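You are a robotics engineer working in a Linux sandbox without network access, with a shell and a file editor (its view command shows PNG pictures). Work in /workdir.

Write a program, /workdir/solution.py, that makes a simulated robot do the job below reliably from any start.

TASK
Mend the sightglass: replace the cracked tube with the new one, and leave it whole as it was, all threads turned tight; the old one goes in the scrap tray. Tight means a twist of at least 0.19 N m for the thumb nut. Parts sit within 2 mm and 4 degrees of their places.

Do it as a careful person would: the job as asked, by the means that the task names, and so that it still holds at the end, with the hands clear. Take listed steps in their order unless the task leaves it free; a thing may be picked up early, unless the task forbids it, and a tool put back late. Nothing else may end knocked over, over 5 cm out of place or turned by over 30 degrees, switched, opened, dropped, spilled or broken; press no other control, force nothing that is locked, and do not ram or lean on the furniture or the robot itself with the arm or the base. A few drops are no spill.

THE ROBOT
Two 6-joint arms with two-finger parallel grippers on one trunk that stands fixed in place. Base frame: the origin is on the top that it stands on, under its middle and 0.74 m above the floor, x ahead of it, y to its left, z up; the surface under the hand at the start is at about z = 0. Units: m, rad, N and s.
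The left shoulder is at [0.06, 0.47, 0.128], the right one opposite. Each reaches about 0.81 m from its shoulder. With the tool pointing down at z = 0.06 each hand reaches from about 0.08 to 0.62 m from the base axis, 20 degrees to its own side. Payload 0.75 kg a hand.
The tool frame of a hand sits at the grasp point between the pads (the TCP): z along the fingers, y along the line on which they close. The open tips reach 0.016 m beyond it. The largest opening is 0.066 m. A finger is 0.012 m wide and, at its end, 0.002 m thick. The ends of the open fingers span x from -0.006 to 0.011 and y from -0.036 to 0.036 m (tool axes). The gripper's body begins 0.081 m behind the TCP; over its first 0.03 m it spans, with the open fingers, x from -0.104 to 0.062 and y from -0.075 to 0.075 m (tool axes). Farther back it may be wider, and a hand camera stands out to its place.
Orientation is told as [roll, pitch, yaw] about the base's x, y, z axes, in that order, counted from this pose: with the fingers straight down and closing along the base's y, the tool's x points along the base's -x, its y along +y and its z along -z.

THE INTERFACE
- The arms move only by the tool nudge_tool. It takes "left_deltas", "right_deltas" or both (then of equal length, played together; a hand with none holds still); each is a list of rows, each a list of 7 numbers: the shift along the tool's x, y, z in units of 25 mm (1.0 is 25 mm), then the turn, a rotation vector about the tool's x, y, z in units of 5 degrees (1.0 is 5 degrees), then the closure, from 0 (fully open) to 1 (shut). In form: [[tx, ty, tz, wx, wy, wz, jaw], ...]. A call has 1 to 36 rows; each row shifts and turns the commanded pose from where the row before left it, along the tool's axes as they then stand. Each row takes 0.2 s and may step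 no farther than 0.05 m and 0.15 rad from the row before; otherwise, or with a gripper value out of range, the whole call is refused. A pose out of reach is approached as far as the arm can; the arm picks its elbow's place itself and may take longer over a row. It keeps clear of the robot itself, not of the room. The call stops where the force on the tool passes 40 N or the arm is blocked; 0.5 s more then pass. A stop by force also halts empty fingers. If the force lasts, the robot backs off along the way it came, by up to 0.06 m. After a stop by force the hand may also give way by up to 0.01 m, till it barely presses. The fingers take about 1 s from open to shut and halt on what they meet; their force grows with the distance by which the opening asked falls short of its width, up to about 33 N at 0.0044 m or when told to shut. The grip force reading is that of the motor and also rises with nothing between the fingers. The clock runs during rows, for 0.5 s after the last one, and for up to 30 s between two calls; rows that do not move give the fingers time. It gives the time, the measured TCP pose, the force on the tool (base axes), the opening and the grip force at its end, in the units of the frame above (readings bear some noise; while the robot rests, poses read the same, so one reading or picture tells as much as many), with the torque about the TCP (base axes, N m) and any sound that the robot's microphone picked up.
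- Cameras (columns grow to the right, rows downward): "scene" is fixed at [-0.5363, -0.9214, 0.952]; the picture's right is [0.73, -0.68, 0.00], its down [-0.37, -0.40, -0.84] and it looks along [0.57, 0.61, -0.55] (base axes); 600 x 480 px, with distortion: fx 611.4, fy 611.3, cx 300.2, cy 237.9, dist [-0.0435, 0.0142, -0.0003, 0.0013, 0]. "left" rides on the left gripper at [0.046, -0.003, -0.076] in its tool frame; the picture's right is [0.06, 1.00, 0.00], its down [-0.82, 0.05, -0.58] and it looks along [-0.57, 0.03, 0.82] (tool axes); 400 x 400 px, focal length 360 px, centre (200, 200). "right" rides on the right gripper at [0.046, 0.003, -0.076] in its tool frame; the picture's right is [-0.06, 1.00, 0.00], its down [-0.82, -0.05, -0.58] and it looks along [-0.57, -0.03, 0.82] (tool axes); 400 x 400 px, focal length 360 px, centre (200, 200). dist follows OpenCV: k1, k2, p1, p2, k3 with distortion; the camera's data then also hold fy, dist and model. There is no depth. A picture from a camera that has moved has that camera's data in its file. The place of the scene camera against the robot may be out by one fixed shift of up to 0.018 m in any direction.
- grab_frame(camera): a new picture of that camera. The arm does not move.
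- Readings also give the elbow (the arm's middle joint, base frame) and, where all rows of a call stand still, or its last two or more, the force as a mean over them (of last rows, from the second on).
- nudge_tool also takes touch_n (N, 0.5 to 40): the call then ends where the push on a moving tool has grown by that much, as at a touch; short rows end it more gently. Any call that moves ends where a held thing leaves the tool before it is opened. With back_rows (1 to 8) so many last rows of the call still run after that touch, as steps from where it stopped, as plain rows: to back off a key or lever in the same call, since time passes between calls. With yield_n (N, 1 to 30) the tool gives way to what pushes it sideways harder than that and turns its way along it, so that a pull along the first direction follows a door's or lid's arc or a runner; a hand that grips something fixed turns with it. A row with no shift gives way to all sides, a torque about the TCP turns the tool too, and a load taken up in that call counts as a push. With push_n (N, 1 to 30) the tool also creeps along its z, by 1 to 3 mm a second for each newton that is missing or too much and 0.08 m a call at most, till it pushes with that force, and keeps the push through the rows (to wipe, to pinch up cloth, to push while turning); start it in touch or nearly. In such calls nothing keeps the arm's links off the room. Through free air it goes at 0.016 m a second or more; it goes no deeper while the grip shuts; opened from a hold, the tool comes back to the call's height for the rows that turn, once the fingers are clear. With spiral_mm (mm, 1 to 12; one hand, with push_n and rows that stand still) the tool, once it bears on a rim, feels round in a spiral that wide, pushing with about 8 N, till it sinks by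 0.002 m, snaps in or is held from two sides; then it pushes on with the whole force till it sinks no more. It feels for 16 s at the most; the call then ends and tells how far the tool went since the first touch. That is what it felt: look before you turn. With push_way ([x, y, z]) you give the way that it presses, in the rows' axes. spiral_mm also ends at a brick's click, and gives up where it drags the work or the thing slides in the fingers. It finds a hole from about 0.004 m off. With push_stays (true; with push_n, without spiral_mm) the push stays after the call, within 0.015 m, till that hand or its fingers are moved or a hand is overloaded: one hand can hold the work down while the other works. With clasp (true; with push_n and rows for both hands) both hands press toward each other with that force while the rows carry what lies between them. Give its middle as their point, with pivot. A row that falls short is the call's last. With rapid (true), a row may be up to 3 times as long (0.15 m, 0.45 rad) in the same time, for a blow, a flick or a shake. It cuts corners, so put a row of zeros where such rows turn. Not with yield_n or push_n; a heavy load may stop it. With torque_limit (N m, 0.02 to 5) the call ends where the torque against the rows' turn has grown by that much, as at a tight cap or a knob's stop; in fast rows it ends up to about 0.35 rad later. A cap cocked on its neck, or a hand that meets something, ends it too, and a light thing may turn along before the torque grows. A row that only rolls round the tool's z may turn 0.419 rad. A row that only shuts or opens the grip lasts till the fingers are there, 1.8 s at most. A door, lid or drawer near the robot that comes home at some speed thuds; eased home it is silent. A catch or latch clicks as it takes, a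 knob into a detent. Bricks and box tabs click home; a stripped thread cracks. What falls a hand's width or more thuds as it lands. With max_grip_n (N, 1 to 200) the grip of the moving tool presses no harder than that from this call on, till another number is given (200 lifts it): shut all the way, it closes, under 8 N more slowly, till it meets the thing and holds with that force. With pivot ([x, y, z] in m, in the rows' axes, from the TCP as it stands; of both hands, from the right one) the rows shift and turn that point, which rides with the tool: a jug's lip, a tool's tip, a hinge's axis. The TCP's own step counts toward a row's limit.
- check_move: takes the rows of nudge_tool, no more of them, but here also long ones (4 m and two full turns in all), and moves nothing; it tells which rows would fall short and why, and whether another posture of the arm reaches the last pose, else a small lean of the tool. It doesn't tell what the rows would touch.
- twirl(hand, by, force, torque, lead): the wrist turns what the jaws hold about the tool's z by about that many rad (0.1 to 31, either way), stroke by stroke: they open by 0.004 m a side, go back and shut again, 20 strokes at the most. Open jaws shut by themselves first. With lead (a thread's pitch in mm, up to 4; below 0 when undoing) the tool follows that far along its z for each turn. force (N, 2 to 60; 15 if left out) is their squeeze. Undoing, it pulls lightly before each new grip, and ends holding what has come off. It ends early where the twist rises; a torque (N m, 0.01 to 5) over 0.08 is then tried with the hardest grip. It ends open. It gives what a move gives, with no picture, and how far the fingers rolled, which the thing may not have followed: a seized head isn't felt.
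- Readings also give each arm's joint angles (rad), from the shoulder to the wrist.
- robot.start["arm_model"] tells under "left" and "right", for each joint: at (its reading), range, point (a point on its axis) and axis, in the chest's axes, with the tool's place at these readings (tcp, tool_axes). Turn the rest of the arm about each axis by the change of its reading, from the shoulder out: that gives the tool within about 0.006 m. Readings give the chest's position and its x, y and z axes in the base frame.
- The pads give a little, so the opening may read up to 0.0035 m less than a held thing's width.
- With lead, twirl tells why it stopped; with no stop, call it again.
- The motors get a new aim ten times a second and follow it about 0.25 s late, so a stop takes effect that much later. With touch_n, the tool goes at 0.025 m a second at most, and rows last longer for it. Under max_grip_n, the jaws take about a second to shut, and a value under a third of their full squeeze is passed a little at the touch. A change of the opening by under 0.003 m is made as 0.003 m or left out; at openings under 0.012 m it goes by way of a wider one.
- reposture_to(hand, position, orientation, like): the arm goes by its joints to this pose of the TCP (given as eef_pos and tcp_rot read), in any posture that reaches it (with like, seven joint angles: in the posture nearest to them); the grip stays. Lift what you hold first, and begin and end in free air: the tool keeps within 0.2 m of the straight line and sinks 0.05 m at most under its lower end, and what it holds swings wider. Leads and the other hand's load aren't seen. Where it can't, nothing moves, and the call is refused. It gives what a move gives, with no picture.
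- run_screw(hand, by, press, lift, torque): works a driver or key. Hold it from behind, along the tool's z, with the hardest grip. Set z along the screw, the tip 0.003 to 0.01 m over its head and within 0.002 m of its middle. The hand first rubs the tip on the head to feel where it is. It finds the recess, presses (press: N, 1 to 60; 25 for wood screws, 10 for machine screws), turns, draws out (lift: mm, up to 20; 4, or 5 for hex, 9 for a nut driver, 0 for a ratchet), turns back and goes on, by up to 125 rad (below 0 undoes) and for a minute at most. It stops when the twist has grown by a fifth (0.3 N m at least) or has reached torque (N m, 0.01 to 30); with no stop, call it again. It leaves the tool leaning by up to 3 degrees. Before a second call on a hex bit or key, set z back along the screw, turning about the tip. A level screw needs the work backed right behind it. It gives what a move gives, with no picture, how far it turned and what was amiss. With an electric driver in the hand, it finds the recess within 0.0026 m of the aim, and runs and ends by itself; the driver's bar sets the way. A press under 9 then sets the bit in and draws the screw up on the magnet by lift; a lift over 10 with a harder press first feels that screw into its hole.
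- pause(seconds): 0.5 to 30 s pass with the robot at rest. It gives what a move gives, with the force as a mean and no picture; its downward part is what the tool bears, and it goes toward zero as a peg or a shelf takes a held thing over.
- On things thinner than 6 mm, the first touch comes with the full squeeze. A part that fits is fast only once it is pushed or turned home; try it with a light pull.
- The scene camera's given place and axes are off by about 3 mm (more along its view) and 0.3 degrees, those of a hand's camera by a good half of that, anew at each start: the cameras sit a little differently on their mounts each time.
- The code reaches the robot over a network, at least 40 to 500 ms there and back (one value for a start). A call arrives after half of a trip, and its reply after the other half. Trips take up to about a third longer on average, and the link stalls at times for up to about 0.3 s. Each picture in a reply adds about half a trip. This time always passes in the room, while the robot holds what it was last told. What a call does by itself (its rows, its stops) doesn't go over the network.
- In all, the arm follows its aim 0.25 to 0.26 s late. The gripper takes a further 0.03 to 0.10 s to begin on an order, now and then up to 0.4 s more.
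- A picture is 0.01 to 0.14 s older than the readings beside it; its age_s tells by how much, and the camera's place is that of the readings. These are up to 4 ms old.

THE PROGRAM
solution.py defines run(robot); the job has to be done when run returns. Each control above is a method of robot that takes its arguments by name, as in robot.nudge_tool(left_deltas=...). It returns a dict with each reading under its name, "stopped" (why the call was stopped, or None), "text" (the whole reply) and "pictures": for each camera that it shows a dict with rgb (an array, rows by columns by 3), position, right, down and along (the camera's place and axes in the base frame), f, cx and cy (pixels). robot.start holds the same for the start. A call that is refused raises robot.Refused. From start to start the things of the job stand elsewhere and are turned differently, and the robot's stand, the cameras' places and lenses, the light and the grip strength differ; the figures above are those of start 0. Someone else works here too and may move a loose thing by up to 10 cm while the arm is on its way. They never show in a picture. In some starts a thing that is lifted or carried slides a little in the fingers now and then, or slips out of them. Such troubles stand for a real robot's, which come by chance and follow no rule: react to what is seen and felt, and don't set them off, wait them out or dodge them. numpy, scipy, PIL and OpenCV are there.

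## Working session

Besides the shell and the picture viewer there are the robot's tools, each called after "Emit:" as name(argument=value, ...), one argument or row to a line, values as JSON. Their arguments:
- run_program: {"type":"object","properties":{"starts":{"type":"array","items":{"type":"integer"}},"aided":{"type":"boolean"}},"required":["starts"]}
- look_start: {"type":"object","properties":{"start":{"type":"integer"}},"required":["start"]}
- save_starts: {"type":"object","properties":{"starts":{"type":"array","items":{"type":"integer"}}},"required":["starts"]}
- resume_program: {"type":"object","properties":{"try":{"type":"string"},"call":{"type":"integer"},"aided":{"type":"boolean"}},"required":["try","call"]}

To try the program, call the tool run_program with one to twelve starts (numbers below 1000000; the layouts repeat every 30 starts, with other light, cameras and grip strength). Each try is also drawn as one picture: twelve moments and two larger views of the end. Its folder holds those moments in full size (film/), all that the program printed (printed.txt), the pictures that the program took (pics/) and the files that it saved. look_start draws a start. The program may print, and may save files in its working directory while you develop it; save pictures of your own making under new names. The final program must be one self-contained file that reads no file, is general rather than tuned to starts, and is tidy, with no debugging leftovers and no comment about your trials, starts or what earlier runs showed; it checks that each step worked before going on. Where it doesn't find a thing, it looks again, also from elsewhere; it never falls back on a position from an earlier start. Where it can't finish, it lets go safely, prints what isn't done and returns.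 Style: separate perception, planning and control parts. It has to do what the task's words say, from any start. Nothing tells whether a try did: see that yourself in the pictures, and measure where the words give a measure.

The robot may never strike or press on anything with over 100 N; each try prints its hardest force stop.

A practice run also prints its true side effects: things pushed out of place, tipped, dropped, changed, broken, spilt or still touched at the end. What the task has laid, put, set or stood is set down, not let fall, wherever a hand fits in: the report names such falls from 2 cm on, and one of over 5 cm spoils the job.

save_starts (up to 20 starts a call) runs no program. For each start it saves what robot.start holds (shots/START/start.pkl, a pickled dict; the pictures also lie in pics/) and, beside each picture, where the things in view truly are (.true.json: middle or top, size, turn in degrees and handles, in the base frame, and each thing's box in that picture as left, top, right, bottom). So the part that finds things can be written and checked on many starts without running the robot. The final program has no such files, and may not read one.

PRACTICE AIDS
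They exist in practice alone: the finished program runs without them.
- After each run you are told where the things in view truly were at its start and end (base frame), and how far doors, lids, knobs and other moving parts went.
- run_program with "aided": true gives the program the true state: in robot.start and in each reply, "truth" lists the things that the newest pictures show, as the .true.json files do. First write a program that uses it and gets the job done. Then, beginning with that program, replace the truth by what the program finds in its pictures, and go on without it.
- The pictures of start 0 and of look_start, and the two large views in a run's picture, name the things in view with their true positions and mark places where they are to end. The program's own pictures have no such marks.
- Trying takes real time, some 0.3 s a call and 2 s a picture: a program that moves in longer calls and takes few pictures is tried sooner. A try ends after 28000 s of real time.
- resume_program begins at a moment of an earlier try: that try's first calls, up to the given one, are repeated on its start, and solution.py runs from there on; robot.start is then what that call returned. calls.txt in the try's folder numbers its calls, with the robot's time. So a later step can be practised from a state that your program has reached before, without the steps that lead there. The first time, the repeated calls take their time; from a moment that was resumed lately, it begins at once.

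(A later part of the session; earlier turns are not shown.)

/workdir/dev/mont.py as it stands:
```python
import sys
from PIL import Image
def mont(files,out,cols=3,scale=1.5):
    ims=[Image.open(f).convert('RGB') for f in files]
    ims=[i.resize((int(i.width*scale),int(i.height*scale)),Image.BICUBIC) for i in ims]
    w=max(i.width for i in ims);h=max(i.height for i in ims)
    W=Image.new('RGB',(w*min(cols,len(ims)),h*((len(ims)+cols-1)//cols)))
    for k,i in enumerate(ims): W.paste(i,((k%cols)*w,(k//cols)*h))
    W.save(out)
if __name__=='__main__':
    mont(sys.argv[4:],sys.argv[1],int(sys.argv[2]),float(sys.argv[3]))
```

```bash
cd /workdir && cat src/30_perception.py
```

```text
# --------------------------------------------------------------------------------------
# Perception: fitting shapes to the edges in pictures
# --------------------------------------------------------------------------------------

def camera_pose(picture):
    axes = np.array([picture["right"], picture["down"], picture["along"]]).T
    return pose(picture["position"], orthonormal(axes))


class View:
    """A picture with its camera's pose. With a spread, a fit may correct that pose."""

    def __init__(self, picture, T=None, spread=None):
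        self.rgb = np.asarray(picture["rgb"])
        self.T = camera_pose(picture) if T is None else T
        self.spread = spread
        self.information = None
        self.focal = np.array([picture["f"], picture.get("fy", picture["f"])])
        self.centre = np.array([picture["cx"], picture["cy"]]) - 0.5
        if "dist" in picture:
            K = np.eye(3)
            K[:2, :2], K[:2, 2] = np.diag(self.focal), self.centre
            self.rgb = cv2.undistort(self.rgb, K, np.asarray(picture["dist"], float))
        self.tone = cv2.GaussianBlur(16 * np.sqrt(self.rgb.astype(np.float32) + 4), (0, 0), 0.8)
        self.gx = cv2.Sobel(self.tone, cv2.CV_32F, 1, 0, scale=1 / 8)
        self.gy = cv2.Sobel(self.tone, cv2.CV_32F, 0, 1, scale=1 / 8)
        self.clear = np.zeros(self.rgb.shape[:2], np.uint8)
        self.clear[3:-3, 3:-3] = 1

    def local(self, points):
        return (np.asarray(points) - self.T[:3, 3]) @ self.T[:3, :3]

    def project(self, points):
        X = self.local(points)
        return X[..., :2] / np.maximum(X[..., 2:], 1e-3) * self.focal + self.centre

    def rays(self, pixels):
        flat = (np.asarray(pixels) - self.centre) / self.focal
        return np.concatenate([flat, np.ones_like(flat[..., :1])], -1) @ self.T[:3, :3].T

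    def on_plane(self, pixels, z):
        ray = self.rays(pixels)
        return self.T[:3, 3] + ray * (z - self.T[2, 3]) / np.minimum(ray[..., 2:], -1e-3)

    def shows(self, points):
        """Which points fall on the part of the picture that the fingers leave free."""
        size = np.array(self.clear.shape[::-1])
        x, y = np.moveaxis(np.clip(np.round(self.project(points)), 0, size - 1).astype(int), -1, 0)
        return (self.clear[y, x] > 0) & (self.local(points)[..., 2] > 0.02)

    def mask_fingers(self, tool, opening):
        height = self.clear.shape[0]
        covered = np.zeros_like(self.clear)
        for side, outline in zip((-1, 1), finger_outlines(opening)):
            u = self.project(apply(tool, outline))
            outer, lower = u[0] + 3 * (u[0] - u[1]), u[4] + 2 * (u[4] - u[3])
            corner = (outer[0] + side * height, 3 * height)
            cv2.fillPoly(covered, [np.round([outer, *u, lower, corner]).astype(np.int32)], 1)
        self.clear[cv2.dilate(covered, np.ones((7, 7), np.uint8)) > 0] = 0

    def edge_candidates(self, pixels, normals, contrast, reach):
        """Offsets and strengths of the edges that cross each normal within reach pixels."""
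        t = np.arange(-reach, reach + 0.01, 0.5)
        tangents = np.c_[-normals[:, 1], normals[:, 0]]
        across = along = 0
        for k in (-1.5, 0, 1.5):
            at = pixels[:, None] + normals[:, None] * t[:, None] + k * tangents[:, None]
            at = at.astype(np.float32)
            gx, gy = (cv2.remap(g, at[..., 0], at[..., 1], cv2.INTER_LINEAR) / 3
                      for g in (self.gx, self.gy))
            across = across + gx * normals[:, None, :1] + gy * normals[:, None, 1:]
            along = along + gx * tangents[:, None, :1] + gy * tangents[:, None, 1:]
        strength = np.sqrt((across ** 2).mean(2))
        fitting = np.sqrt((along ** 2).mean(2)) < 0.5 * strength + 0.3
        fitting &= across.mean(2) * contrast[:, None] >= 0
        a, b, c = strength[:, :-2], strength[:, 1:-1], strength[:, 2:]
        peak = (b > a) & (b >= c) & (b > 0.5) & fitting[:, 1:-1]
        offset = t[1:-1] + 0.25 * (a - c) / np.minimum(a - 2 * b + c, -1e-6)
        return np.where(peak, offset, 0), np.where(peak, b ** 2 / (b ** 2 + 4), 0)


class Outline:
    """The edge points of one body that a view should show."""

    def __init__(self, view, body, others=(), spacing=5.0):
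        eye = view.T[:3, 3]
        distance = np.linalg.norm(body.T[:3, 3] - eye)
        step = np.clip(spacing * distance / view.focal[0], 0.8 * MM, 8 * MM)
        own, tangents, outward, contrast = body.shape.edges(apply(inverse(body.T), eye), step)
        points = apply(body.T, own)
        keep = view.shows(points)
        for other in {body, *others}:
            back = inverse(other.T)
            keep &= ~other.shape.hides(apply(back, points), apply(back, eye))
        self.view, self.body = view, body
        self.own, self.contrast, points = own[keep], contrast[keep], points[keep]
        self.pixels = view.project(points)
        t, o = (view.project(points + 1e-4 * v[keep] @ body.T[:3, :3].T) - self.pixels
                for v in (tangents, outward))
        normals = np.c_[t[:, 1], -t[:, 0]] / (np.linalg.norm(t, axis=1)[:, None] + 1e-12)
        self.normals = normals * np.where((normals * o).sum(1) < 0, -1, 1)[:, None]
        self.offsets = self.strengths = None

    def search(self, reach):
        self.offsets, self.strengths = self.view.edge_candidates(
            self.pixels, self.normals, self.contrast, reach)

    def match(self, sigma):
        """Each point's distance to its edge, the trust in that, and its pixels per metre."""
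        view, points = self.view, apply(self.body.T, self.own)
        moved = ((view.project(points) - self.pixels) * self.normals).sum(1)
        miss = self.offsets - moved[:, None]
        weight = self.strengths * np.exp(-0.5 * (miss / sigma) ** 2)
        if sigma < 2.5:
            weight = weight * (weight == weight.max(1, keepdims=True))
        total = weight.sum(1)
        X, n = view.local(points), self.normals * view.focal
        depth = np.maximum(X[:, 2:], 1e-3)
        slope = np.c_[n, -(n * X[:, :2] / depth).sum(1)] / depth @ view.T[:3, :3].T
        return (weight * miss).sum(1) / (total + 1e-9), total / (total + 0.15), slope, points


def fit(views, bodies, blur=4.0, anchors=None):
    """Move all views and bodies that have a spread until the edges agree.

    blur is how many pixels the first guess may be off by; anchors are the poses that the
    spreads refer to, where these differ from the first guess.
    """
    free = [item for item in [*views, *bodies] if item.spread is not None]
    anchors = {**{item: item.T for item in free}, **(anchors or {})}
    columns = {item: slice(6 * k, 6 * k + 6) for k, item in enumerate(free)}
    prior = np.concatenate([np.zeros(0)] + [item.spread ** -2.0 for item in free])
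    stages = [s for s in (12.0, 8.0, 5.0, 3.0, 2.0, 1.4) if s <= blur] + [1.0, 1.0]
    for sigma in stages:
        outlines = [Outline(view, body, bodies) for view in views for body in bodies]
        outlines = [outline for outline in outlines if len(outline.own)]
        for outline in outlines:
            outline.search(int(3 * sigma) + 2)
        for _ in range(4):
            H, g = np.zeros((len(prior), len(prior))), np.zeros(len(prior))
            trusts = {body: [np.zeros(0)] for body in bodies}
            for outline in outlines:
                miss, trust, slope, points = outline.match(sigma)
                trusts[outline.body].append(trust)
                J = np.zeros((len(miss), len(prior)))
                for item, sign in ((outline.view, -1), (outline.body, 1)):
                    if item in columns:
                        lever = np.cross(points - item.T[:3, 3], slope)
                        J[:, columns[item]] = sign * np.c_[slope, lever]
                weight = trust / (4 * sigma ** 2)
                H += J.T @ (J * weight[:, None])
                g += J.T @ (weight * miss)
            if not free:
                break
            strayed = np.concatenate([gap(anchors[item], item.T) for item in free])
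            step = np.linalg.solve(H + np.diag(prior), g - prior * strayed)
            for item in free:
                item.T = displaced(item.T, step[columns[item]])
                item.information = H[columns[item], columns[item]]
    for body in bodies:
        trust = np.concatenate(trusts[body])
        body.points, body.support = len(trust), trust.sum() / max(len(trust), 1)


def support(bodies):
    return sum(b.support * b.points for b in bodies) / max(1, sum(b.points for b in bodies))


class EdgeMap:
    """Edge strength of a view by direction, blurred, for scoring many guesses quickly."""

    BINS = 24

    def __init__(self, view, blur=1.5):
        power = (view.gx ** 2 + view.gy ** 2).mean(2)
        angle = np.arctan2(view.gy.mean(2), view.gx.mean(2))
        strength = power / (power + 9) * view.clear
        maps = []
        for k in range(self.BINS):
            m = strength * np.maximum(0, np.cos(angle - 2 * np.pi * k / self.BINS)) ** 8
            m = cv2.GaussianBlur(cv2.dilate(m.astype(np.float32), None), (0, 0), blur)
            maps.append(m - cv2.GaussianBlur(m, (0, 0), 8 * blur))
        self.maps = np.concatenate([maps, np.maximum(maps, np.roll(maps, self.BINS // 2, 0))])

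    def layers(self, normals, contrast, roll=0.0):
        angle = np.arctan2(normals[:, 1], normals[:, 0]) + roll + np.pi * (contrast < 0)
        layer = np.round(angle / (2 * np.pi) * self.BINS).astype(int) % self.BINS
        return layer + self.BINS * (contrast == 0)

    def best_shift(self, pixels, layers, reach):
        """The shift of all pixels, up to reach, that puts most of them on their edges."""
        height, width = self.maps.shape[1:]
        total = np.zeros((2 * reach + 1, 2 * reach + 1), np.float32)
        for (x, y), layer in zip(np.round(pixels).astype(int) - reach, layers):
            x0, y0 = max(x, 0), max(y, 0)
            x1, y1 = min(x + 2 * reach + 1, width), min(y + 2 * reach + 1, height)
            if x1 > x0 and y1 > y0:
                total[y0 - y:y1 - y, x0 - x:x1 - x] += self.maps[layer, y0:y1, x0:x1]
        row, column = np.unravel_index(total.argmax(), total.shape)
        return total[row, column] / max(len(pixels), 1), np.array([column, row]) - reach


def align_roughly(view, bodies, item, reach, scales=(1.0,), rolls=(0.0,)):
    """Slide the bodies' outline over the picture and move item, a view or body, to match."""
    shown = bodies if item is view else [item]
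    outlines = [Outline(view, body, bodies, spacing=8.0) for body in shown]
    pixels, normals, contrast = (np.concatenate([getattr(o, name) for o in outlines])
                                 for name in ("pixels", "normals", "contrast"))
    if len(pixels) < 10:
        return
    edges, middle, found = EdgeMap(view), pixels.mean(0), []
    for scale in scales:
        for roll in rolls:
            warped = (pixels - middle) @ (scale * rot((0, 0, roll))[:2, :2]).T + middle
            score, shift = edges.best_shift(warped, edges.layers(normals, contrast, roll), reach)
            found.append((score, warped + shift))
    target = max(found, key=lambda f: f[0])[1]
    anchor = item.T

    def misses(step):
        item.T = displaced(anchor, step * item.spread)
        seen = np.concatenate([view.project(apply(o.body.T, o.own)) for o in outlines])
        return np.r_[(seen - target).ravel() / np.sqrt(len(target)), step]

    misses(least_squares(misses, np.zeros(6))[0])


def least_squares(misses, x, rounds=5):
    """Gauss-Newton on parameters of about unit size; gives the solution and its covariance."""
    for _ in range(rounds):
        r = misses(x)
        J = np.array([misses(x + 1e-3 * e) - r for e in np.eye(len(x))]).T / 1e-3
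        covariance = np.linalg.inv(J.T @ J)
        x = x - covariance @ J.T @ r
    return x, covariance
```

```bash
cd /workdir && cat src/50_arm.py
```

```text
# --------------------------------------------------------------------------------------
# Control: the arm's kinematics, its calibration and friction-aware motion
# --------------------------------------------------------------------------------------

class Unfinished(Exception):
    """A step that could not be done."""


class Chain:
    """Nominal kinematics of one arm, from the robot's own description."""

    def __init__(self, model, chest):
        self.used = [k for k, axis in enumerate(model["axis"]) if np.linalg.norm(axis) > 0.5]
        axes = np.array(model["axis"])[self.used]
        self.axes = axes / np.linalg.norm(axes, axis=1)[:, None]
        self.points = np.array(model["point"])[self.used] + chest
        self.home = np.array(model["at"])[self.used]
        self.low, self.high = np.array(model["range"])[self.used].T
        self.tool = pose(np.add(model["tcp"], chest), orthonormal(model["tool_axes"]).T)
        self.shoulder = self.points[1]

    def frames(self, q):
        T, axes, points = np.eye(4), [], []
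        for axis, point, angle in zip(self.axes, self.points, q - self.home):
            axes.append(T[:3, :3] @ axis)
            points.append(apply(T, point))
            R = rot(axis * angle)
            T = T @ pose(point - R @ point, R)
        return T @ self.tool, np.array(axes), np.array(points)

    def forward(self, q):
        return self.frames(q)[0]

    def solve(self, goal, q, forward=None):
        """Joint angles near q that put the tool at goal, or None."""
        for _ in range(40):
            T, axes, points = self.frames(q)
            miss = gap(forward(q) if forward else T, goal)
            if np.abs(miss).max() < 1e-5:
                return q if np.all((q > self.low) & (q < self.high)) else None
            J = np.c_[np.cross(axes, T[:3, 3] - points), axes].T
            step = J.T @ np.linalg.solve(J @ J.T + 1e-6 * np.eye(6), miss)
            q = q + step * min(1.0, 0.4 / np.abs(step).max())
        return None


class Calibration:
    """Where the camera truly is at given joint readings, learnt from views of the stand.

    The unknowns are an offset for each joint, the sag of shoulder and elbow under their
    load, the camera's seat on the hand, and the place of the stand.
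    """

    PRIOR = np.r_[np.array([1.2, 0.8, 0.8, 2.5, 2.5, 3.5]) * DEG, 0.02, 0.02,
                  [1.0 * MM] * 3, [0.2 * DEG] * 3, 0.05, 0.05, 20 * DEG]
    SCATTER = spread(0.35 * MM, 0.1 * DEG)

    def __init__(self, chain, mount):
        self.chain, self.mount = chain, mount
        self.stand_guess = np.zeros(3)
        self.x = np.zeros(len(self.PRIOR))
        self.sightings = []

    def camera(self, q, x=None):
        v = (self.x if x is None else x) * self.PRIOR
        points = self.chain.frames(q)[2]
        levers = np.linalg.norm(points[4, :2] - points[1:3, :2], axis=1) - (0.37, 0.3)
        offsets = v[:6] + np.r_[0, v[6:8] * levers, 0, 0, 0]
        return self.chain.forward(q + offsets) @ displaced(self.mount, v[8:14])

    def tool(self, q):
        return self.camera(q) @ inverse(self.mount)

    def stand(self, x=None):
        place = self.stand_guess + ((self.x if x is None else x) * self.PRIOR)[14:]
        return upright(place[0], place[1], 0, place[2])

    def add(self, q, view):
        """Take in a view whose pose was fitted to the stand."""
        stand = self.stand()
        turn = np.kron(np.eye(2), stand[:3, :3])
        covariance = np.linalg.inv(turn.T @ view.information @ turn + np.eye(6))
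        weight = np.linalg.inv(np.linalg.cholesky(covariance + np.diag(self.SCATTER ** 2)))
        self.sightings.append((q, inverse(stand) @ view.T, weight))
        trust = np.ones(len(self.sightings))
        for _ in range(3):
            self.x = least_squares(lambda x: np.r_[x, (self.misses(x) * trust[:, None]).ravel()],
                                   self.x, rounds=1)[0]
            trust = (1 + (self.misses(self.x) ** 2).sum(1) / 20) ** -0.5

    def misses(self, x):
        back = inverse(self.stand(x))
        return np.array([weight @ gap(seen, back @ self.camera(q, x))
                         for q, seen, weight in self.sightings])


class Hand:
    """One arm with its gripper and camera, commanded in true poses.

    A joint stands still until its aim leads it by the width of its friction band, so the
    aims that are sent lead each joint by that much in the way that it has to go.
    """

    BAND = np.array([2.5, 17.0, 6.5, 2.5, 4.5, 4.0]) * MM
    SLACK = np.array([0.6, 1.5, 1.0, 2.0, 2.0, 3.0]) * MM
    SAG = np.array([0.0, 8.0, 0.0, 0.0, 0.0, 0.0]) * MM
    STIFFNESS = np.array([80.0, 85.0, 130.0, 15.0, 35.0, 10.0])
    TORQUE_BIAS = np.array([0.0, 0.4, 0.15, 0.0, 0.0, 0.0])

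    def __init__(self, robot, side):
        self.robot, self.side = robot, side
        start = robot.start
        self.chain = Chain(start["arm_model"][side], np.array(start["chest position"]))
        self.jaw = 0.0
        self.note(start)
        self.lead = np.zeros(6)
        picture = start["pictures"][side]
        self.given_mount = inverse(self.read_pose()) @ camera_pose(picture)
        self.calibration = Calibration(self.chain, self.given_mount)

    # ---- readings

    def note(self, reply):
        self.reply = reply
        q = np.array(self.reading("joint angles"))[self.chain.used]
        finer = self.chain.solve(self.read_pose(), q)
        self.q = finer if finer is not None and np.abs(finer - q).max() < 0.02 else q
        return reply

    def reading(self, name):
        return self.reply[f"{self.side}_{name}"]

    def read_pose(self):
        R = Rotation.from_euler("xyz", self.reading("tcp_rot")).as_matrix()
        return pose(self.reading("eef_pos"), R @ FINGERS_DOWN)

    @property
    def T(self):
        return self.calibration.tool(self.q)

    @property
    def opening(self):
        return self.reading("width")

    def felt_lead(self):
        """How far each joint's aim leads it, judged by the motors' torque."""
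        _, axes, points = self.chain.frames(self.q)
        force = self.reply.get(f"{self.side}_mean force", self.reading("contact_force"))
        torque = np.r_[np.cross(axes[:3], points[4] - points[:3]) @ force,
                       axes[3:] @ self.reading("ft_torque")]
        return (self.TORQUE_BIAS - torque) / self.STIFFNESS

    # ---- pictures

    def picture(self):
        return self.robot.grab_frame(camera=self.side)["pictures"][self.side]

    def view(self, picture=None, spread=None):
        view = View(picture or self.picture(), self.calibration.camera(self.q), spread)
        view.mask_fingers(self.T, self.opening)
        return view

    def find_mount(self, picture):
        """Learn the camera's seat on the hand from the fingers in a picture."""
        view = View(picture, self.given_mount, spread(1.6 * MM, 0.17 * DEG))
        fingers = [Body(fingers_shape(self.opening), np.eye(4))]
        align_roughly(view, fingers, view, 30, scales=(0.94, 0.97, 1.0, 1.03, 1.06))
        fit([view], fingers, anchors={view: self.given_mount})
        self.calibration.mount = view.T
        return fingers[0].support

    # ---- motion

    def joints_for(self, goal, q=None):
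        return self.chain.solve(goal, self.q if q is None else q, self.calibration.tool)

    def aim(self, q, lead):
        return self.chain.forward(q + lead - self.SAG)

    def rows(self, aims):
        rows = []
        for a, b in zip(aims, aims[1:]):
            step = inverse(a) @ b
            rows.append([*(step[:3, 3] / 0.025).tolist(),
                         *(rotvec(step[:3, :3]) / (5 * DEG)).tolist(), float(self.jaw)])
        return rows

    def send(self, rows, **options):
        return self.note(self.robot.nudge_tool(**{f"{self.side}_deltas": rows}, **options))

    def still(self, count):
        return [[0, 0, 0, 0, 0, 0, self.jaw]] * count

    def follow(self, path, rest=0, **options):
        """Go through joint positions, one for each row; False if the move was stopped."""
        q, lead = self.q, np.clip(self.lead, -self.BAND, self.BAND)
        needed = np.abs(np.array(path) - q).max(0) > self.SLACK
        aims = [self.aim(q, lead)]
        for target in path:
            lead = np.where(needed, np.sign(target - q) * self.BAND, lead - (target - q))
            q = target
            aims.append(self.aim(q, lead))
        rows = self.rows(aims) + self.still(rest)
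        for k in range(0, len(rows), 36):
            if self.send(rows[k:k + 36], **options)["stopped"]:
                self.lead = np.zeros(6) if "measured one" in self.reply["stopped"] else self.felt_lead()
                return False
        self.lead = lead + q - self.q
        return True

    def bearing(self, T):
        return np.arctan2(*(T[:2, 3] - self.chain.points[0, :2])[::-1])

    def roll_at(self, T):
        """About where the last joint stands with the hand at T."""
        return wrapped(heading(T) - self.bearing(T))

    def line(self, goal, step, turn=0.11):
        """Joint positions along a straight line, turning the way that the wrist allows."""
        start, q, path = self.T, self.q, []
        spin = self.roll_at(goal) - self.roll_at(start) + self.bearing(goal) - self.bearing(start)
        way = gap(start, displaced(goal, np.r_[0, 0, 0, 0, 0, -spin]))
        angle = np.hypot(spin, np.linalg.norm(way[3:]))
        n = int(np.ceil(max(np.linalg.norm(way[:3]) / step, angle / turn, 1)))
        for f in np.arange(1, n + 1) / n:
            T = displaced(displaced(start, way * f), np.r_[0, 0, 0, 0, 0, spin * f])
            q = self.joints_for(T, q)
            if q is None:
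                raise Unfinished(f"the {self.side} hand cannot reach {np.round(goal[:3, 3], 3)}")
            path.append(q)
        return path

    def move(self, goal, step=0.025, **options):
        return self.follow(self.line(goal, step), **options)

    def settle(self, goal, within=0.6 * MM, tries=6):
        """Correct the pose till the tool is at goal."""
        for _ in range(tries):
            miss = gap(self.T, goal)
            if np.linalg.norm(miss[:3] * (1, 1, 0.6)) < within and np.linalg.norm(miss[3:]) < 25 * within:
                return True
            self.move(goal, rest=3)
        return False

    def descend(self, goal, within=0.6 * MM):
        """Come down on goal in stages, so that the joints keep their way while they correct."""
        for height in (14 * MM, 7 * MM, 3 * MM):
            if self.T[2, 3] > goal[2, 3] + height + 1 * MM:
                self.move(raised(goal, height), step=0.008, rest=2)
        self.move(goal, rest=3)
        for _ in range(5):
            miss = gap(self.T, goal)
            if np.linalg.norm(miss[:2]) < within and abs(miss[2]) < 1.2 * MM:
                return True
            self.move(at_height(goal, self.T[2, 3]) if abs(miss[2]) < 1.2 * MM else goal, rest=3)
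        return False

    def grip(self, opening, **options):
        self.jaw = float(np.clip(1 - opening / JAW_TRAVEL, 0, 1))
        self.send([[0, 0, 0, 0, 0, 0, self.jaw]] * 2, **options)
        return self.opening
```

```bash
cd /workdir && cat dev/devtools.py dev/expbase.py dev/off.py build.sh dev/after.sh dev/mode.sh
```

```text
# ---------------- dev tools ----------------
import pickle, json, sys, os, time
np.set_printoptions(precision=2, suppress=True, linewidth=220)
class Log:
    def __init__(s,robot,replay=None):
        s._r=robot; s.start=robot.start; s.Refused=robot.Refused; s.n=0; s.t=0; s.old=[]
        if replay:
            L=readlog('/workdir/runs/'+replay[0]); s.start=L[0][2]; s.old=L[1:replay[1]+1]
        s.truth=s.start.get('truth')
        s._f=open('log.pkl','wb'); s.note('start',{},s.start)
    def note(s,name,k,r):
        pickle.dump((name,k,r),s._f); s._f.flush()
    def __getattr__(s,name):
        def f(**k):
            if s.n<len(s.old):
                n0,k0,r=s.old[s.n]
                if n0!=name: raise RuntimeError('replay differs at %d: %s %s'%(s.n+1,n0,name))
            else:
                try: r=getattr(s._r,name)(**k)
                except s.Refused as e: r=dict(refused=str(e))
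            s.n+=1; s.note(name,k,r)
            if 'refused' in r: raise s.Refused(r['refused'])
            s.truth=r.get('truth',s.truth); s.t=r.get('t',s.t); return r
        return f
def readlog(d):
    f=open(d+'/log.pkl','rb'); o=[]
    while True:
        try: o.append(pickle.load(f))
        except EOFError: return o
_out=None; _log=None
def say(*a):
    global _out
    if _out is None: _out=open('say.txt','w')
    print('[%s]'%(_log.n if _log else ''),*a,file=_out,flush=True)
def extra(r): return [l for l in r['text'].split('\n') if not l.startswith(('left_','right_','t:','chest','left joints','right joints'))]
def show(h,tag='',goal=None):
    r=h.reply; T=h.T
    say(tag,'t',r['t'],'p',T[:3,3]*1e3,'yaw %.1f tilt %.1f'%(heading(T)/DEG,tilt(T)/DEG),'' if goal is None else 'miss %s'%(gap(goal,T)*np.r_[[1e3]*3,[1/DEG]*3]),'w',h.opening,'g',h.reading('grasp_force'),'F',h.reading('contact_force'),'T',h.reading('ft_torque'),r['stopped'] or '',extra(r) or '')
def truths(log,names=('nut','flange','seal','tube')):
    return '; '.join('%s %s y%s t%s'%(t['name'],t['centre'],t['yaw'],t['tilt']) for t in log.truth if any(n in t['name'] for n in names) and 'centre' in t)
def overlay(view,bodies,sc=1.5):
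    im=cv2.resize(view.rgb,None,fx=sc,fy=sc,interpolation=cv2.INTER_CUBIC); im=(255*(im/255.)**0.7).astype(np.uint8)
    for b in bodies:
        o=Outline(view,b,bodies)
        if not len(o.own): continue
        o.search(5); w=o.match(1.0)[1]
        for u,k in zip(o.pixels,w): cv2.circle(im,tuple(np.round((u+.5)*sc-.5).astype(int).tolist()),1,(0,255,0) if k>.5 else (255,0,0),-1)
    return im
def save(ims,path,cols=3):
    h=max(i.shape[0] for i in ims);w=max(i.shape[1] for i in ims); W=np.zeros((h*((len(ims)+cols-1)//cols),w*min(cols,len(ims)),3),np.uint8)
    for k,i in enumerate(ims): W[k//cols*h:k//cols*h+i.shape[0],k%cols*w:k%cols*w+i.shape[1]]=i
    cv2.imwrite(path,W[...,::-1])
class _P(pickle.Pickler):
    def persistent_id(s,o):
        if isinstance(o,Log): return ('robot',)
        if isinstance(o,type) and globals().get(o.__name__) is o and o.__module__==Log.__module__: return ('g',o.__name__)
        if isinstance(o,(Shape,)) or type(o).__name__=='Kind':
            for n,v in list(globals().items()):
                if v is o: return ('g',n)
class _U(pickle.Unpickler):
    def persistent_load(s,p): return s.robot if p[0]=='robot' else globals()[p[1]]
def checkpoint(robot,state,tag=''):
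    _P(open('ck_%d.pkl'%robot.n,'wb')).dump((robot.start,state)); say('CHECKPOINT',robot.n,tag)
def restore(robot,run,n):
    u=_U(open('/workdir/runs/%s/ck_%d.pkl'%(run,n),'rb')); u.robot=robot; start,state=u.load()
    if robot is not None: robot.start=start; robot.n=n
    return state

def assembly(S,nuts=(0,1,2),flange=True,tube=True):
    b=[Body(STAND,S)]
    if tube: b.append(Body(OLD_TUBE,raised(S,TUBE_SEAT)))
    if flange: b.append(Body(FLANGE,raised(S,FLANGE_SEAT)))
    return b+[Body(NUT,S@pose(ROD_PLACES[k]+(0,0,NUT_SEAT))) for k in nuts]
def calibrate(h,c):
    cal=h.calibration; cal.stand_guess=np.array([c[0],c[1],0])
    say('mount',h.find_mount(h.robot.start['pictures']['left']),gap(h.given_mount,cal.mount)*1e3)
    for k,(yaw,z,back) in enumerate(((-0.6,.27,.04),(0.3,.25,.035),(-0.6,.22,.02),(-1.5,.27,.045),(-2.4,.24,.03),(-1.2,.215,0.015))):
        S=cal.stand(); h.move(pointing_down(S[:3,3]+(0,0,z)-back*direction(yaw),yaw))
        v=h.view(spread=spread(0.015,4*DEG) if k==0 else spread(0.004,1.5*DEG)); b=assembly(S); T0=v.T
        align_roughly(v,b,v,70 if k==0 else 20,(0.92,0.96,1,1.04,1.08) if k==0 else (1,),(-.08,-.04,0,.04,.08) if k==0 else (0,))
        fit([v],b,5.0,{v:T0}); cal.add(h.q,v); say('cal',support(b),gap(T0,v.T)*1e3,gap(cal.camera(h.q),cal.stand()@inverse(S)@v.T)*1e3)
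    say('cal',cal.x*cal.PRIOR*1e3)
def roll_rows(h,by):
    n=int(np.ceil(abs(by)/0.415)); return [[0,0,0,0,0,float(-by/n/(5*DEG)),h.jaw]]*n
def still(h,n=1): return [[0,0,0,0,0,0,h.jaw]]*n
def relax(h):
    h.send(h.rows([h.aim(h.q,np.clip(h.lead,-h.BAND,h.BAND)),h.aim(h.q,0*h.lead)])); h.lead=0*h.lead
def orbit(h,c,views):
    for yaw,z,back in views:
        h.move(pointing_down(np.r_[c[:2],z]-back*direction(yaw),yaw),rest=2); h.picture(); say('pic',yaw,z,back)
def unscrew(h,n):
    h.grip(0.036)
    G=pointing_down(n+(0,0,0.1885),-1.05)
    h.move(raised(G,0.03)); 
    G=G@pose(axes=rot((0,0,h.q[5]+2.85)))
    h.send(roll_rows(h,-2.85-h.q[5]))
    h.move(raised(G,0.012),rest=3); h.settle(raised(G,0.012)); h.move(G,step=0.004,rest=3); h.settle(G,0.0008); relax(h); show(h,'down',G)
    for i in range(12):
        h.jaw=1.; h.send(still(h)+roll_rows(h,5.7)+still(h)); show(h,'turned',G)
        if i>=5:
            T0=h.T; h.lead=np.clip(h.felt_lead(),-h.BAND,h.BAND); h.move(raised(T0,0.003),rest=2); show(h,'pull',T0)
            if h.T[2,3]-T0[2,3]>0.0015: break
            relax(h)
        h.jaw=1-0.036/0.066; h.send(still(h)+roll_rows(h,-5.7)); show(h,'back',G)
        if np.linalg.norm(gap(h.T,G)[:3]*(1,1,.5))>0.001: h.settle(G,0.001); relax(h)
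    h.move(raised(h.T,0.025),step=0.008,rest=2); h.picture(); show(h,'up'); say(truths(h.robot,['nut']))
    return T0[2,3]-0.152
def lower(h,G,above=0.006,below=0.004,touch=5):
    h.move(raised(G,above+0.01)); h.move(raised(G,above),step=0.004,rest=2); show(h,'above',G)
    h.move(raised(G,-below),step=0.001,touch_n=touch); show(h,'touch',G)
def at(x,y,z,yaw): return pointing_down((x,y,z),yaw)
import sys; sys.path.insert(0,'/workdir/dev')
from lib import *
def views_of(h,run,lo=0,hi=10**9,side='left'):
    L=readlog('/workdir/runs/'+run); out={}
    for k,(n,a,r) in enumerate(L):
        if f'{side}_eef_pos' in r: h.note(r)
        if n=='grab_frame' and lo<=k<=hi and side in r['pictures']:
            v=h.view(r['pictures'][side],spread(0.002,0.5*DEG)); v.tool=h.T; v.opening=h.opening; out[k]=v
    return out
def dims(items,build,D,free,sigmas=(4,2.5,1.5,1,1)):
    """items: (view,[(name,T)]) ; build(D)->{name:Shape}"""
    D=dict(D)
    for s in sigmas:
        sh=build(D); J=[];R=[];W=[]
        shs=[build({**D,k:D[k]+1e-7}) for k in free]
        for v,bl in items:
            B=[Body(sh[n],T) for n,T in bl]
            if v.spread is not None and s<=2.5: fit([v],B,1.0)
            for b,(n,T) in zip(B,bl):
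                o=Outline(v,b,B)
                if not len(o.own): continue
                o.search(int(3*s)+2); miss,trust,slope,pts=o.match(s)
                eye=apply(inverse(T),v.T[:3,3]); step=np.clip(5.0*np.linalg.norm(T[:3,3]-v.T[:3,3])/v.focal[0],0.8*MM,8*MM)
                own=b.shape.edges(eye,step)[0]; idx=[np.abs(own-p).sum(1).argmin() for p in o.own]
                cols=[]
                for s2 in shs:
                    e=s2[n].edges(eye,step)[0]
                    cols.append((((e-own)[idx]/1e-7)@T[:3,:3].T*slope).sum(1) if len(e)==len(own) else 0*miss)
                J.append(np.array(cols).T);R.append(miss);W.append(trust)
        J,R,W=map(np.concatenate,(J,R,W)); H=J.T@(J*W[:,None])+np.eye(len(free))*1e5
        d=np.linalg.solve(H,J.T@(W*R))
        for k,x in zip(free,d): D[k]+=x
    print({k:round(D[k]*1e3,2) for k in free},'sd',np.sqrt(np.diag(np.linalg.inv(H)))*1e3,'rms',np.sqrt((W*R*R).sum()/W.sum()),W.mean())
    return D
#!/bin/bash
cd /workdir; if [ -z "$1" ]; then cat src/*.py > solution.py; else cat src/*.py dev/devtools.py "$@" > solution.py; fi; cat src/*.py dev/devtools.py > dev/lib.py; python3 -m py_compile solution.py
#!/bin/bash
# after.sh N : say lines after call N of the newest run
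d=$(ls -d /workdir/runs/*/ | tail -1); echo $d; awk -v n=$1 '{k=substr($1,2)+0; if(k>n) print}' $d/say.txt | cut -c1-${2:-230}
#!/bin/bash
cd /workdir; m=$1; shift; echo "MODE='$m'" > /tmp/mode.py; ./build.sh "$@" /tmp/mode.py
```

```bash
cd /workdir && cat dev/exp6.py | head -120; cat shots/2/*/*.true.json 2>/dev/null | head -c 100; ls shots/2 shots/2/*; python3 -c "
import json,glob
for f in glob.glob('shots/2/**/*scene*.true.json',recursive=True):
    for t in json.load(open(f))['things'] if isinstance(json.load(open(f)),dict) else json.load(open(f)): print(t)
"
```

```text
def run(robot):
    global _log
    robot=_log=Log(robot); st=restore(robot,'020_start2',240); h,S,T0=st['h'],st['S'],st['T0']
    def tr(): return truths(robot,['seal','cracked']).replace('rubber ','').replace('cracked ','')
    def rep(tag,T0): say(tag,gap(T0,h.T)*1e3,h.opening,h.reading('contact_force'),(h.reply['stopped'] or '')[:20],tr())
    h.move(at_height(h.T,0.21)); Q=at(0.275,0.27,T0[2,3]-0.129,-1.57); h.move(at_height(Q,0.21)); h.picture(); lower(h,Q); h.grip(0.022); h.move(raised(h.T,0.03),step=0.01); h.grip(0.066); h.picture(); rep('parked',Q)
    h.move(at_height(h.T,0.22))
    orbit(h,S[:3,3],((-0.6,.22,.035),(-2.1,.2,.03)))
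    G=at(*S[:2,3],0.136,-2.094); h.grip(0.056); h.move(raised(G,0.035)); h.descend(G); h.picture(); rep('down',G); h.grip(0); T0=h.T; rep('grip',G); h.picture()
    checkpoint(robot,dict(h=h,S=S,T0=T0))
    for z in (3,6,9,12,16):
        h.move(raised(T0,z*MM),step=0.001,rest=2); rep('up',T0)
    h.picture(); checkpoint(robot,dict(h=h,S=S,T0=T0))
    for dx,dy in ((0,0),(1,0),(0,1),(-1,0),(0,-1),(2,0),(0,2),(-2,0),(0,-2)):
        P=pose((dx*MM,dy*MM,0))@T0
        h.move(raised(P,0.022)); h.descend(raised(P,0.012),0.4*MM); rep('over %d %d'%(dx,dy),T0)
        h.move(raised(P,-0.002),step=0.001,touch_n=6); rep('  touch',T0)
        h.move(raised(T0,0.013),step=0.002); rep('  out',T0)
{"time_s": 0.0, "things": [{"name": "new tube", "centre": [0.177, 0.252, 0.038], "size": [0.044, 0.0shots/2/start.pkl

shots/2:
pics
start.pkl

shots/2/pics:
000_left.json
000_left.png
000_left.true.json
000_right.json
000_right.png
000_right.true.json
000_scene.json
000_scene.png
000_scene.true.json
{'name': 'new tube', 'centre': [0.177, 0.252, 0.038], 'size': [0.044, 0.044, 0.076], 'yaw': 138.0, 'tilt': 0, 'foot_top_z': [0.0, 0.076], 'box': [165, 327, 197, 360]}
{'name': 'top flange', 'centre': [0.17, 0.11, 0.152], 'size': [0.104, 0.104, 0.033], 'yaw': -90.0, 'tilt': 0, 'foot_top_z': [0.136, 0.169], 'box': [218, 272, 280, 333]}
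{'name': 'thumb nut', 'centre': [0.214, 0.11, 0.164], 'size': [0.026, 0.026, 0.036], 'yaw': -90.0, 'tilt': 0, 'foot_top_z': [0.146, 0.182], 'box': [231, 265, 247, 284]}
{'name': 'thumb nut', 'centre': [0.148, 0.148, 0.164], 'size': [0.026, 0.026, 0.036], 'yaw': -90.0, 'tilt': 0, 'foot_top_z': [0.146, 0.182], 'box': [223, 308, 240, 326]}
{'name': 'thumb nut', 'centre': [0.148, 0.072, 0.164], 'size': [0.026, 0.026, 0.036], 'yaw': -90.0, 'tilt': 0, 'foot_top_z': [0.146, 0.182], 'box': [266, 291, 282, 309]}
{'name': 'cracked tube', 'centre': [0.17, 0.11, 0.099], 'size': [0.044, 0.044, 0.076], 'yaw': -90.0, 'tilt': 0, 'foot_top_z': [0.061, 0.137], 'box': [240, 293, 259, 307]}
{'name': 'scrap tray', 'top': [0.119, -0.193, 0.004], 'size': [0.144, 0.114], 'yaw': -103.0}
{'name': 'leaflet', 'centre': [0.454, 0.189, 0.133], 'size': [0.42, 0.193, 0.265], 'yaw': -87.0, 'tilt': 0, 'foot_top_z': [0.0, 0.265], 'box': [53, 85, 282, 296]}
```

View /workdir/start0/pics/000_scene.png

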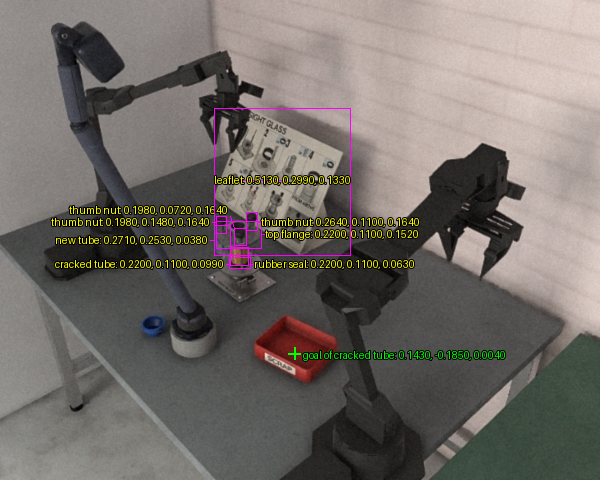

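```bash
cd /workdir && python3 -c "
import json,pickle,numpy as np
np.set_printoptions(precision=2,suppress=True)
for s in range(30):
    T={}
    for c in ('left','right','scene'):
        for t in json.load(open(f'shots/{s}/pics/000_{c}.true.json'))['things']: T[t['name']]=t
    st=pickle.load(open(f'shots/{s}/start.pkl','rb'))
    g=lambda n,k='centre': (T[n][k][:2],T[n]['yaw']) if n in T else None
    print(s,'S',g('top flange')[0] if g('top flange') else None,'N',g('new tube') and g('new tube')[0],'T',g('scrap tray','top'),'L',g('leaflet'),'cam',np.array(st['pictures']['scene']['position']),'h',np.array(st['left_eef_pos']),np.array(st['right_eef_pos'][:2]))
"; python3 dev/mont.py /tmp/m.png 5 0.66 $(for s in 0 1 2 3 4 5 6 7 8 9 10 11 12 13 14; do echo shots/$s/pics/000_scene.png; done);  python3 dev/mont.py /tmp/m2.png 5 0.66 $(for s in $(seq 15 29); do echo shots/$s/pics/000_scene.png; done)
```

```text
0 S [0.22, 0.11] N [0.271, 0.253] T ([0.143, -0.185], -78.0) L ([0.513, 0.299], -92.0) cam [-0.54 -0.92  0.95] h [0.28 0.22 0.33] [ 0.3  -0.47]
1 S [0.22, 0.11] N [0.276, 0.314] T ([0.287, -0.086], -70.0) L ([0.488, 0.256], -89.0) cam [-0.14  0.14  1.13] h [0.3  0.29 0.33] [ 0.3  -0.47]
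2 S [0.17, 0.11] N [0.177, 0.252] T ([0.119, -0.193], -103.0) L ([0.454, 0.189], -87.0) cam [-0.15  0.15  1.11] h [0.3  0.29 0.36] [ 0.3  -0.47]
3 S [0.17, 0.11] N [0.051, 0.316] T ([0.336, -0.1], -111.0) L ([0.422, 0.431], -75.0) cam [-0.15 -0.01  1.18] h [0.28 0.22 0.33] [ 0.3  -0.47]
4 S [0.17, 0.11] N [0.033, 0.313] T ([0.26, -0.135], -85.0) L ([0.424, 0.314], -77.0) cam [-0.15  0.18  1.13] h [0.27 0.23 0.33] [ 0.3  -0.47]Traceback (most recent call last):
  File "<string>", line 10, in <module>
    print(s,'S',g('top flange')[0] if g('top flange') else None,'N',g('new tube') and g('new tube')[0],'T',g('scrap tray','top'),'L',g('leaflet'),'cam',np.array(st['pictures']['scene']['position']),'h',np.array(st['left_eef_pos']),np.array(st['right_eef_pos'][:2]))
                                                                                                           ~^^^^^^^^^^^^^^^^^^^^
  File "<string>", line 9, in <lambda>
    g=lambda n,k='centre': (T[n][k][:2],T[n]['yaw']) if n in T else None
                            ~~~~^^^
KeyError: 'top'
```

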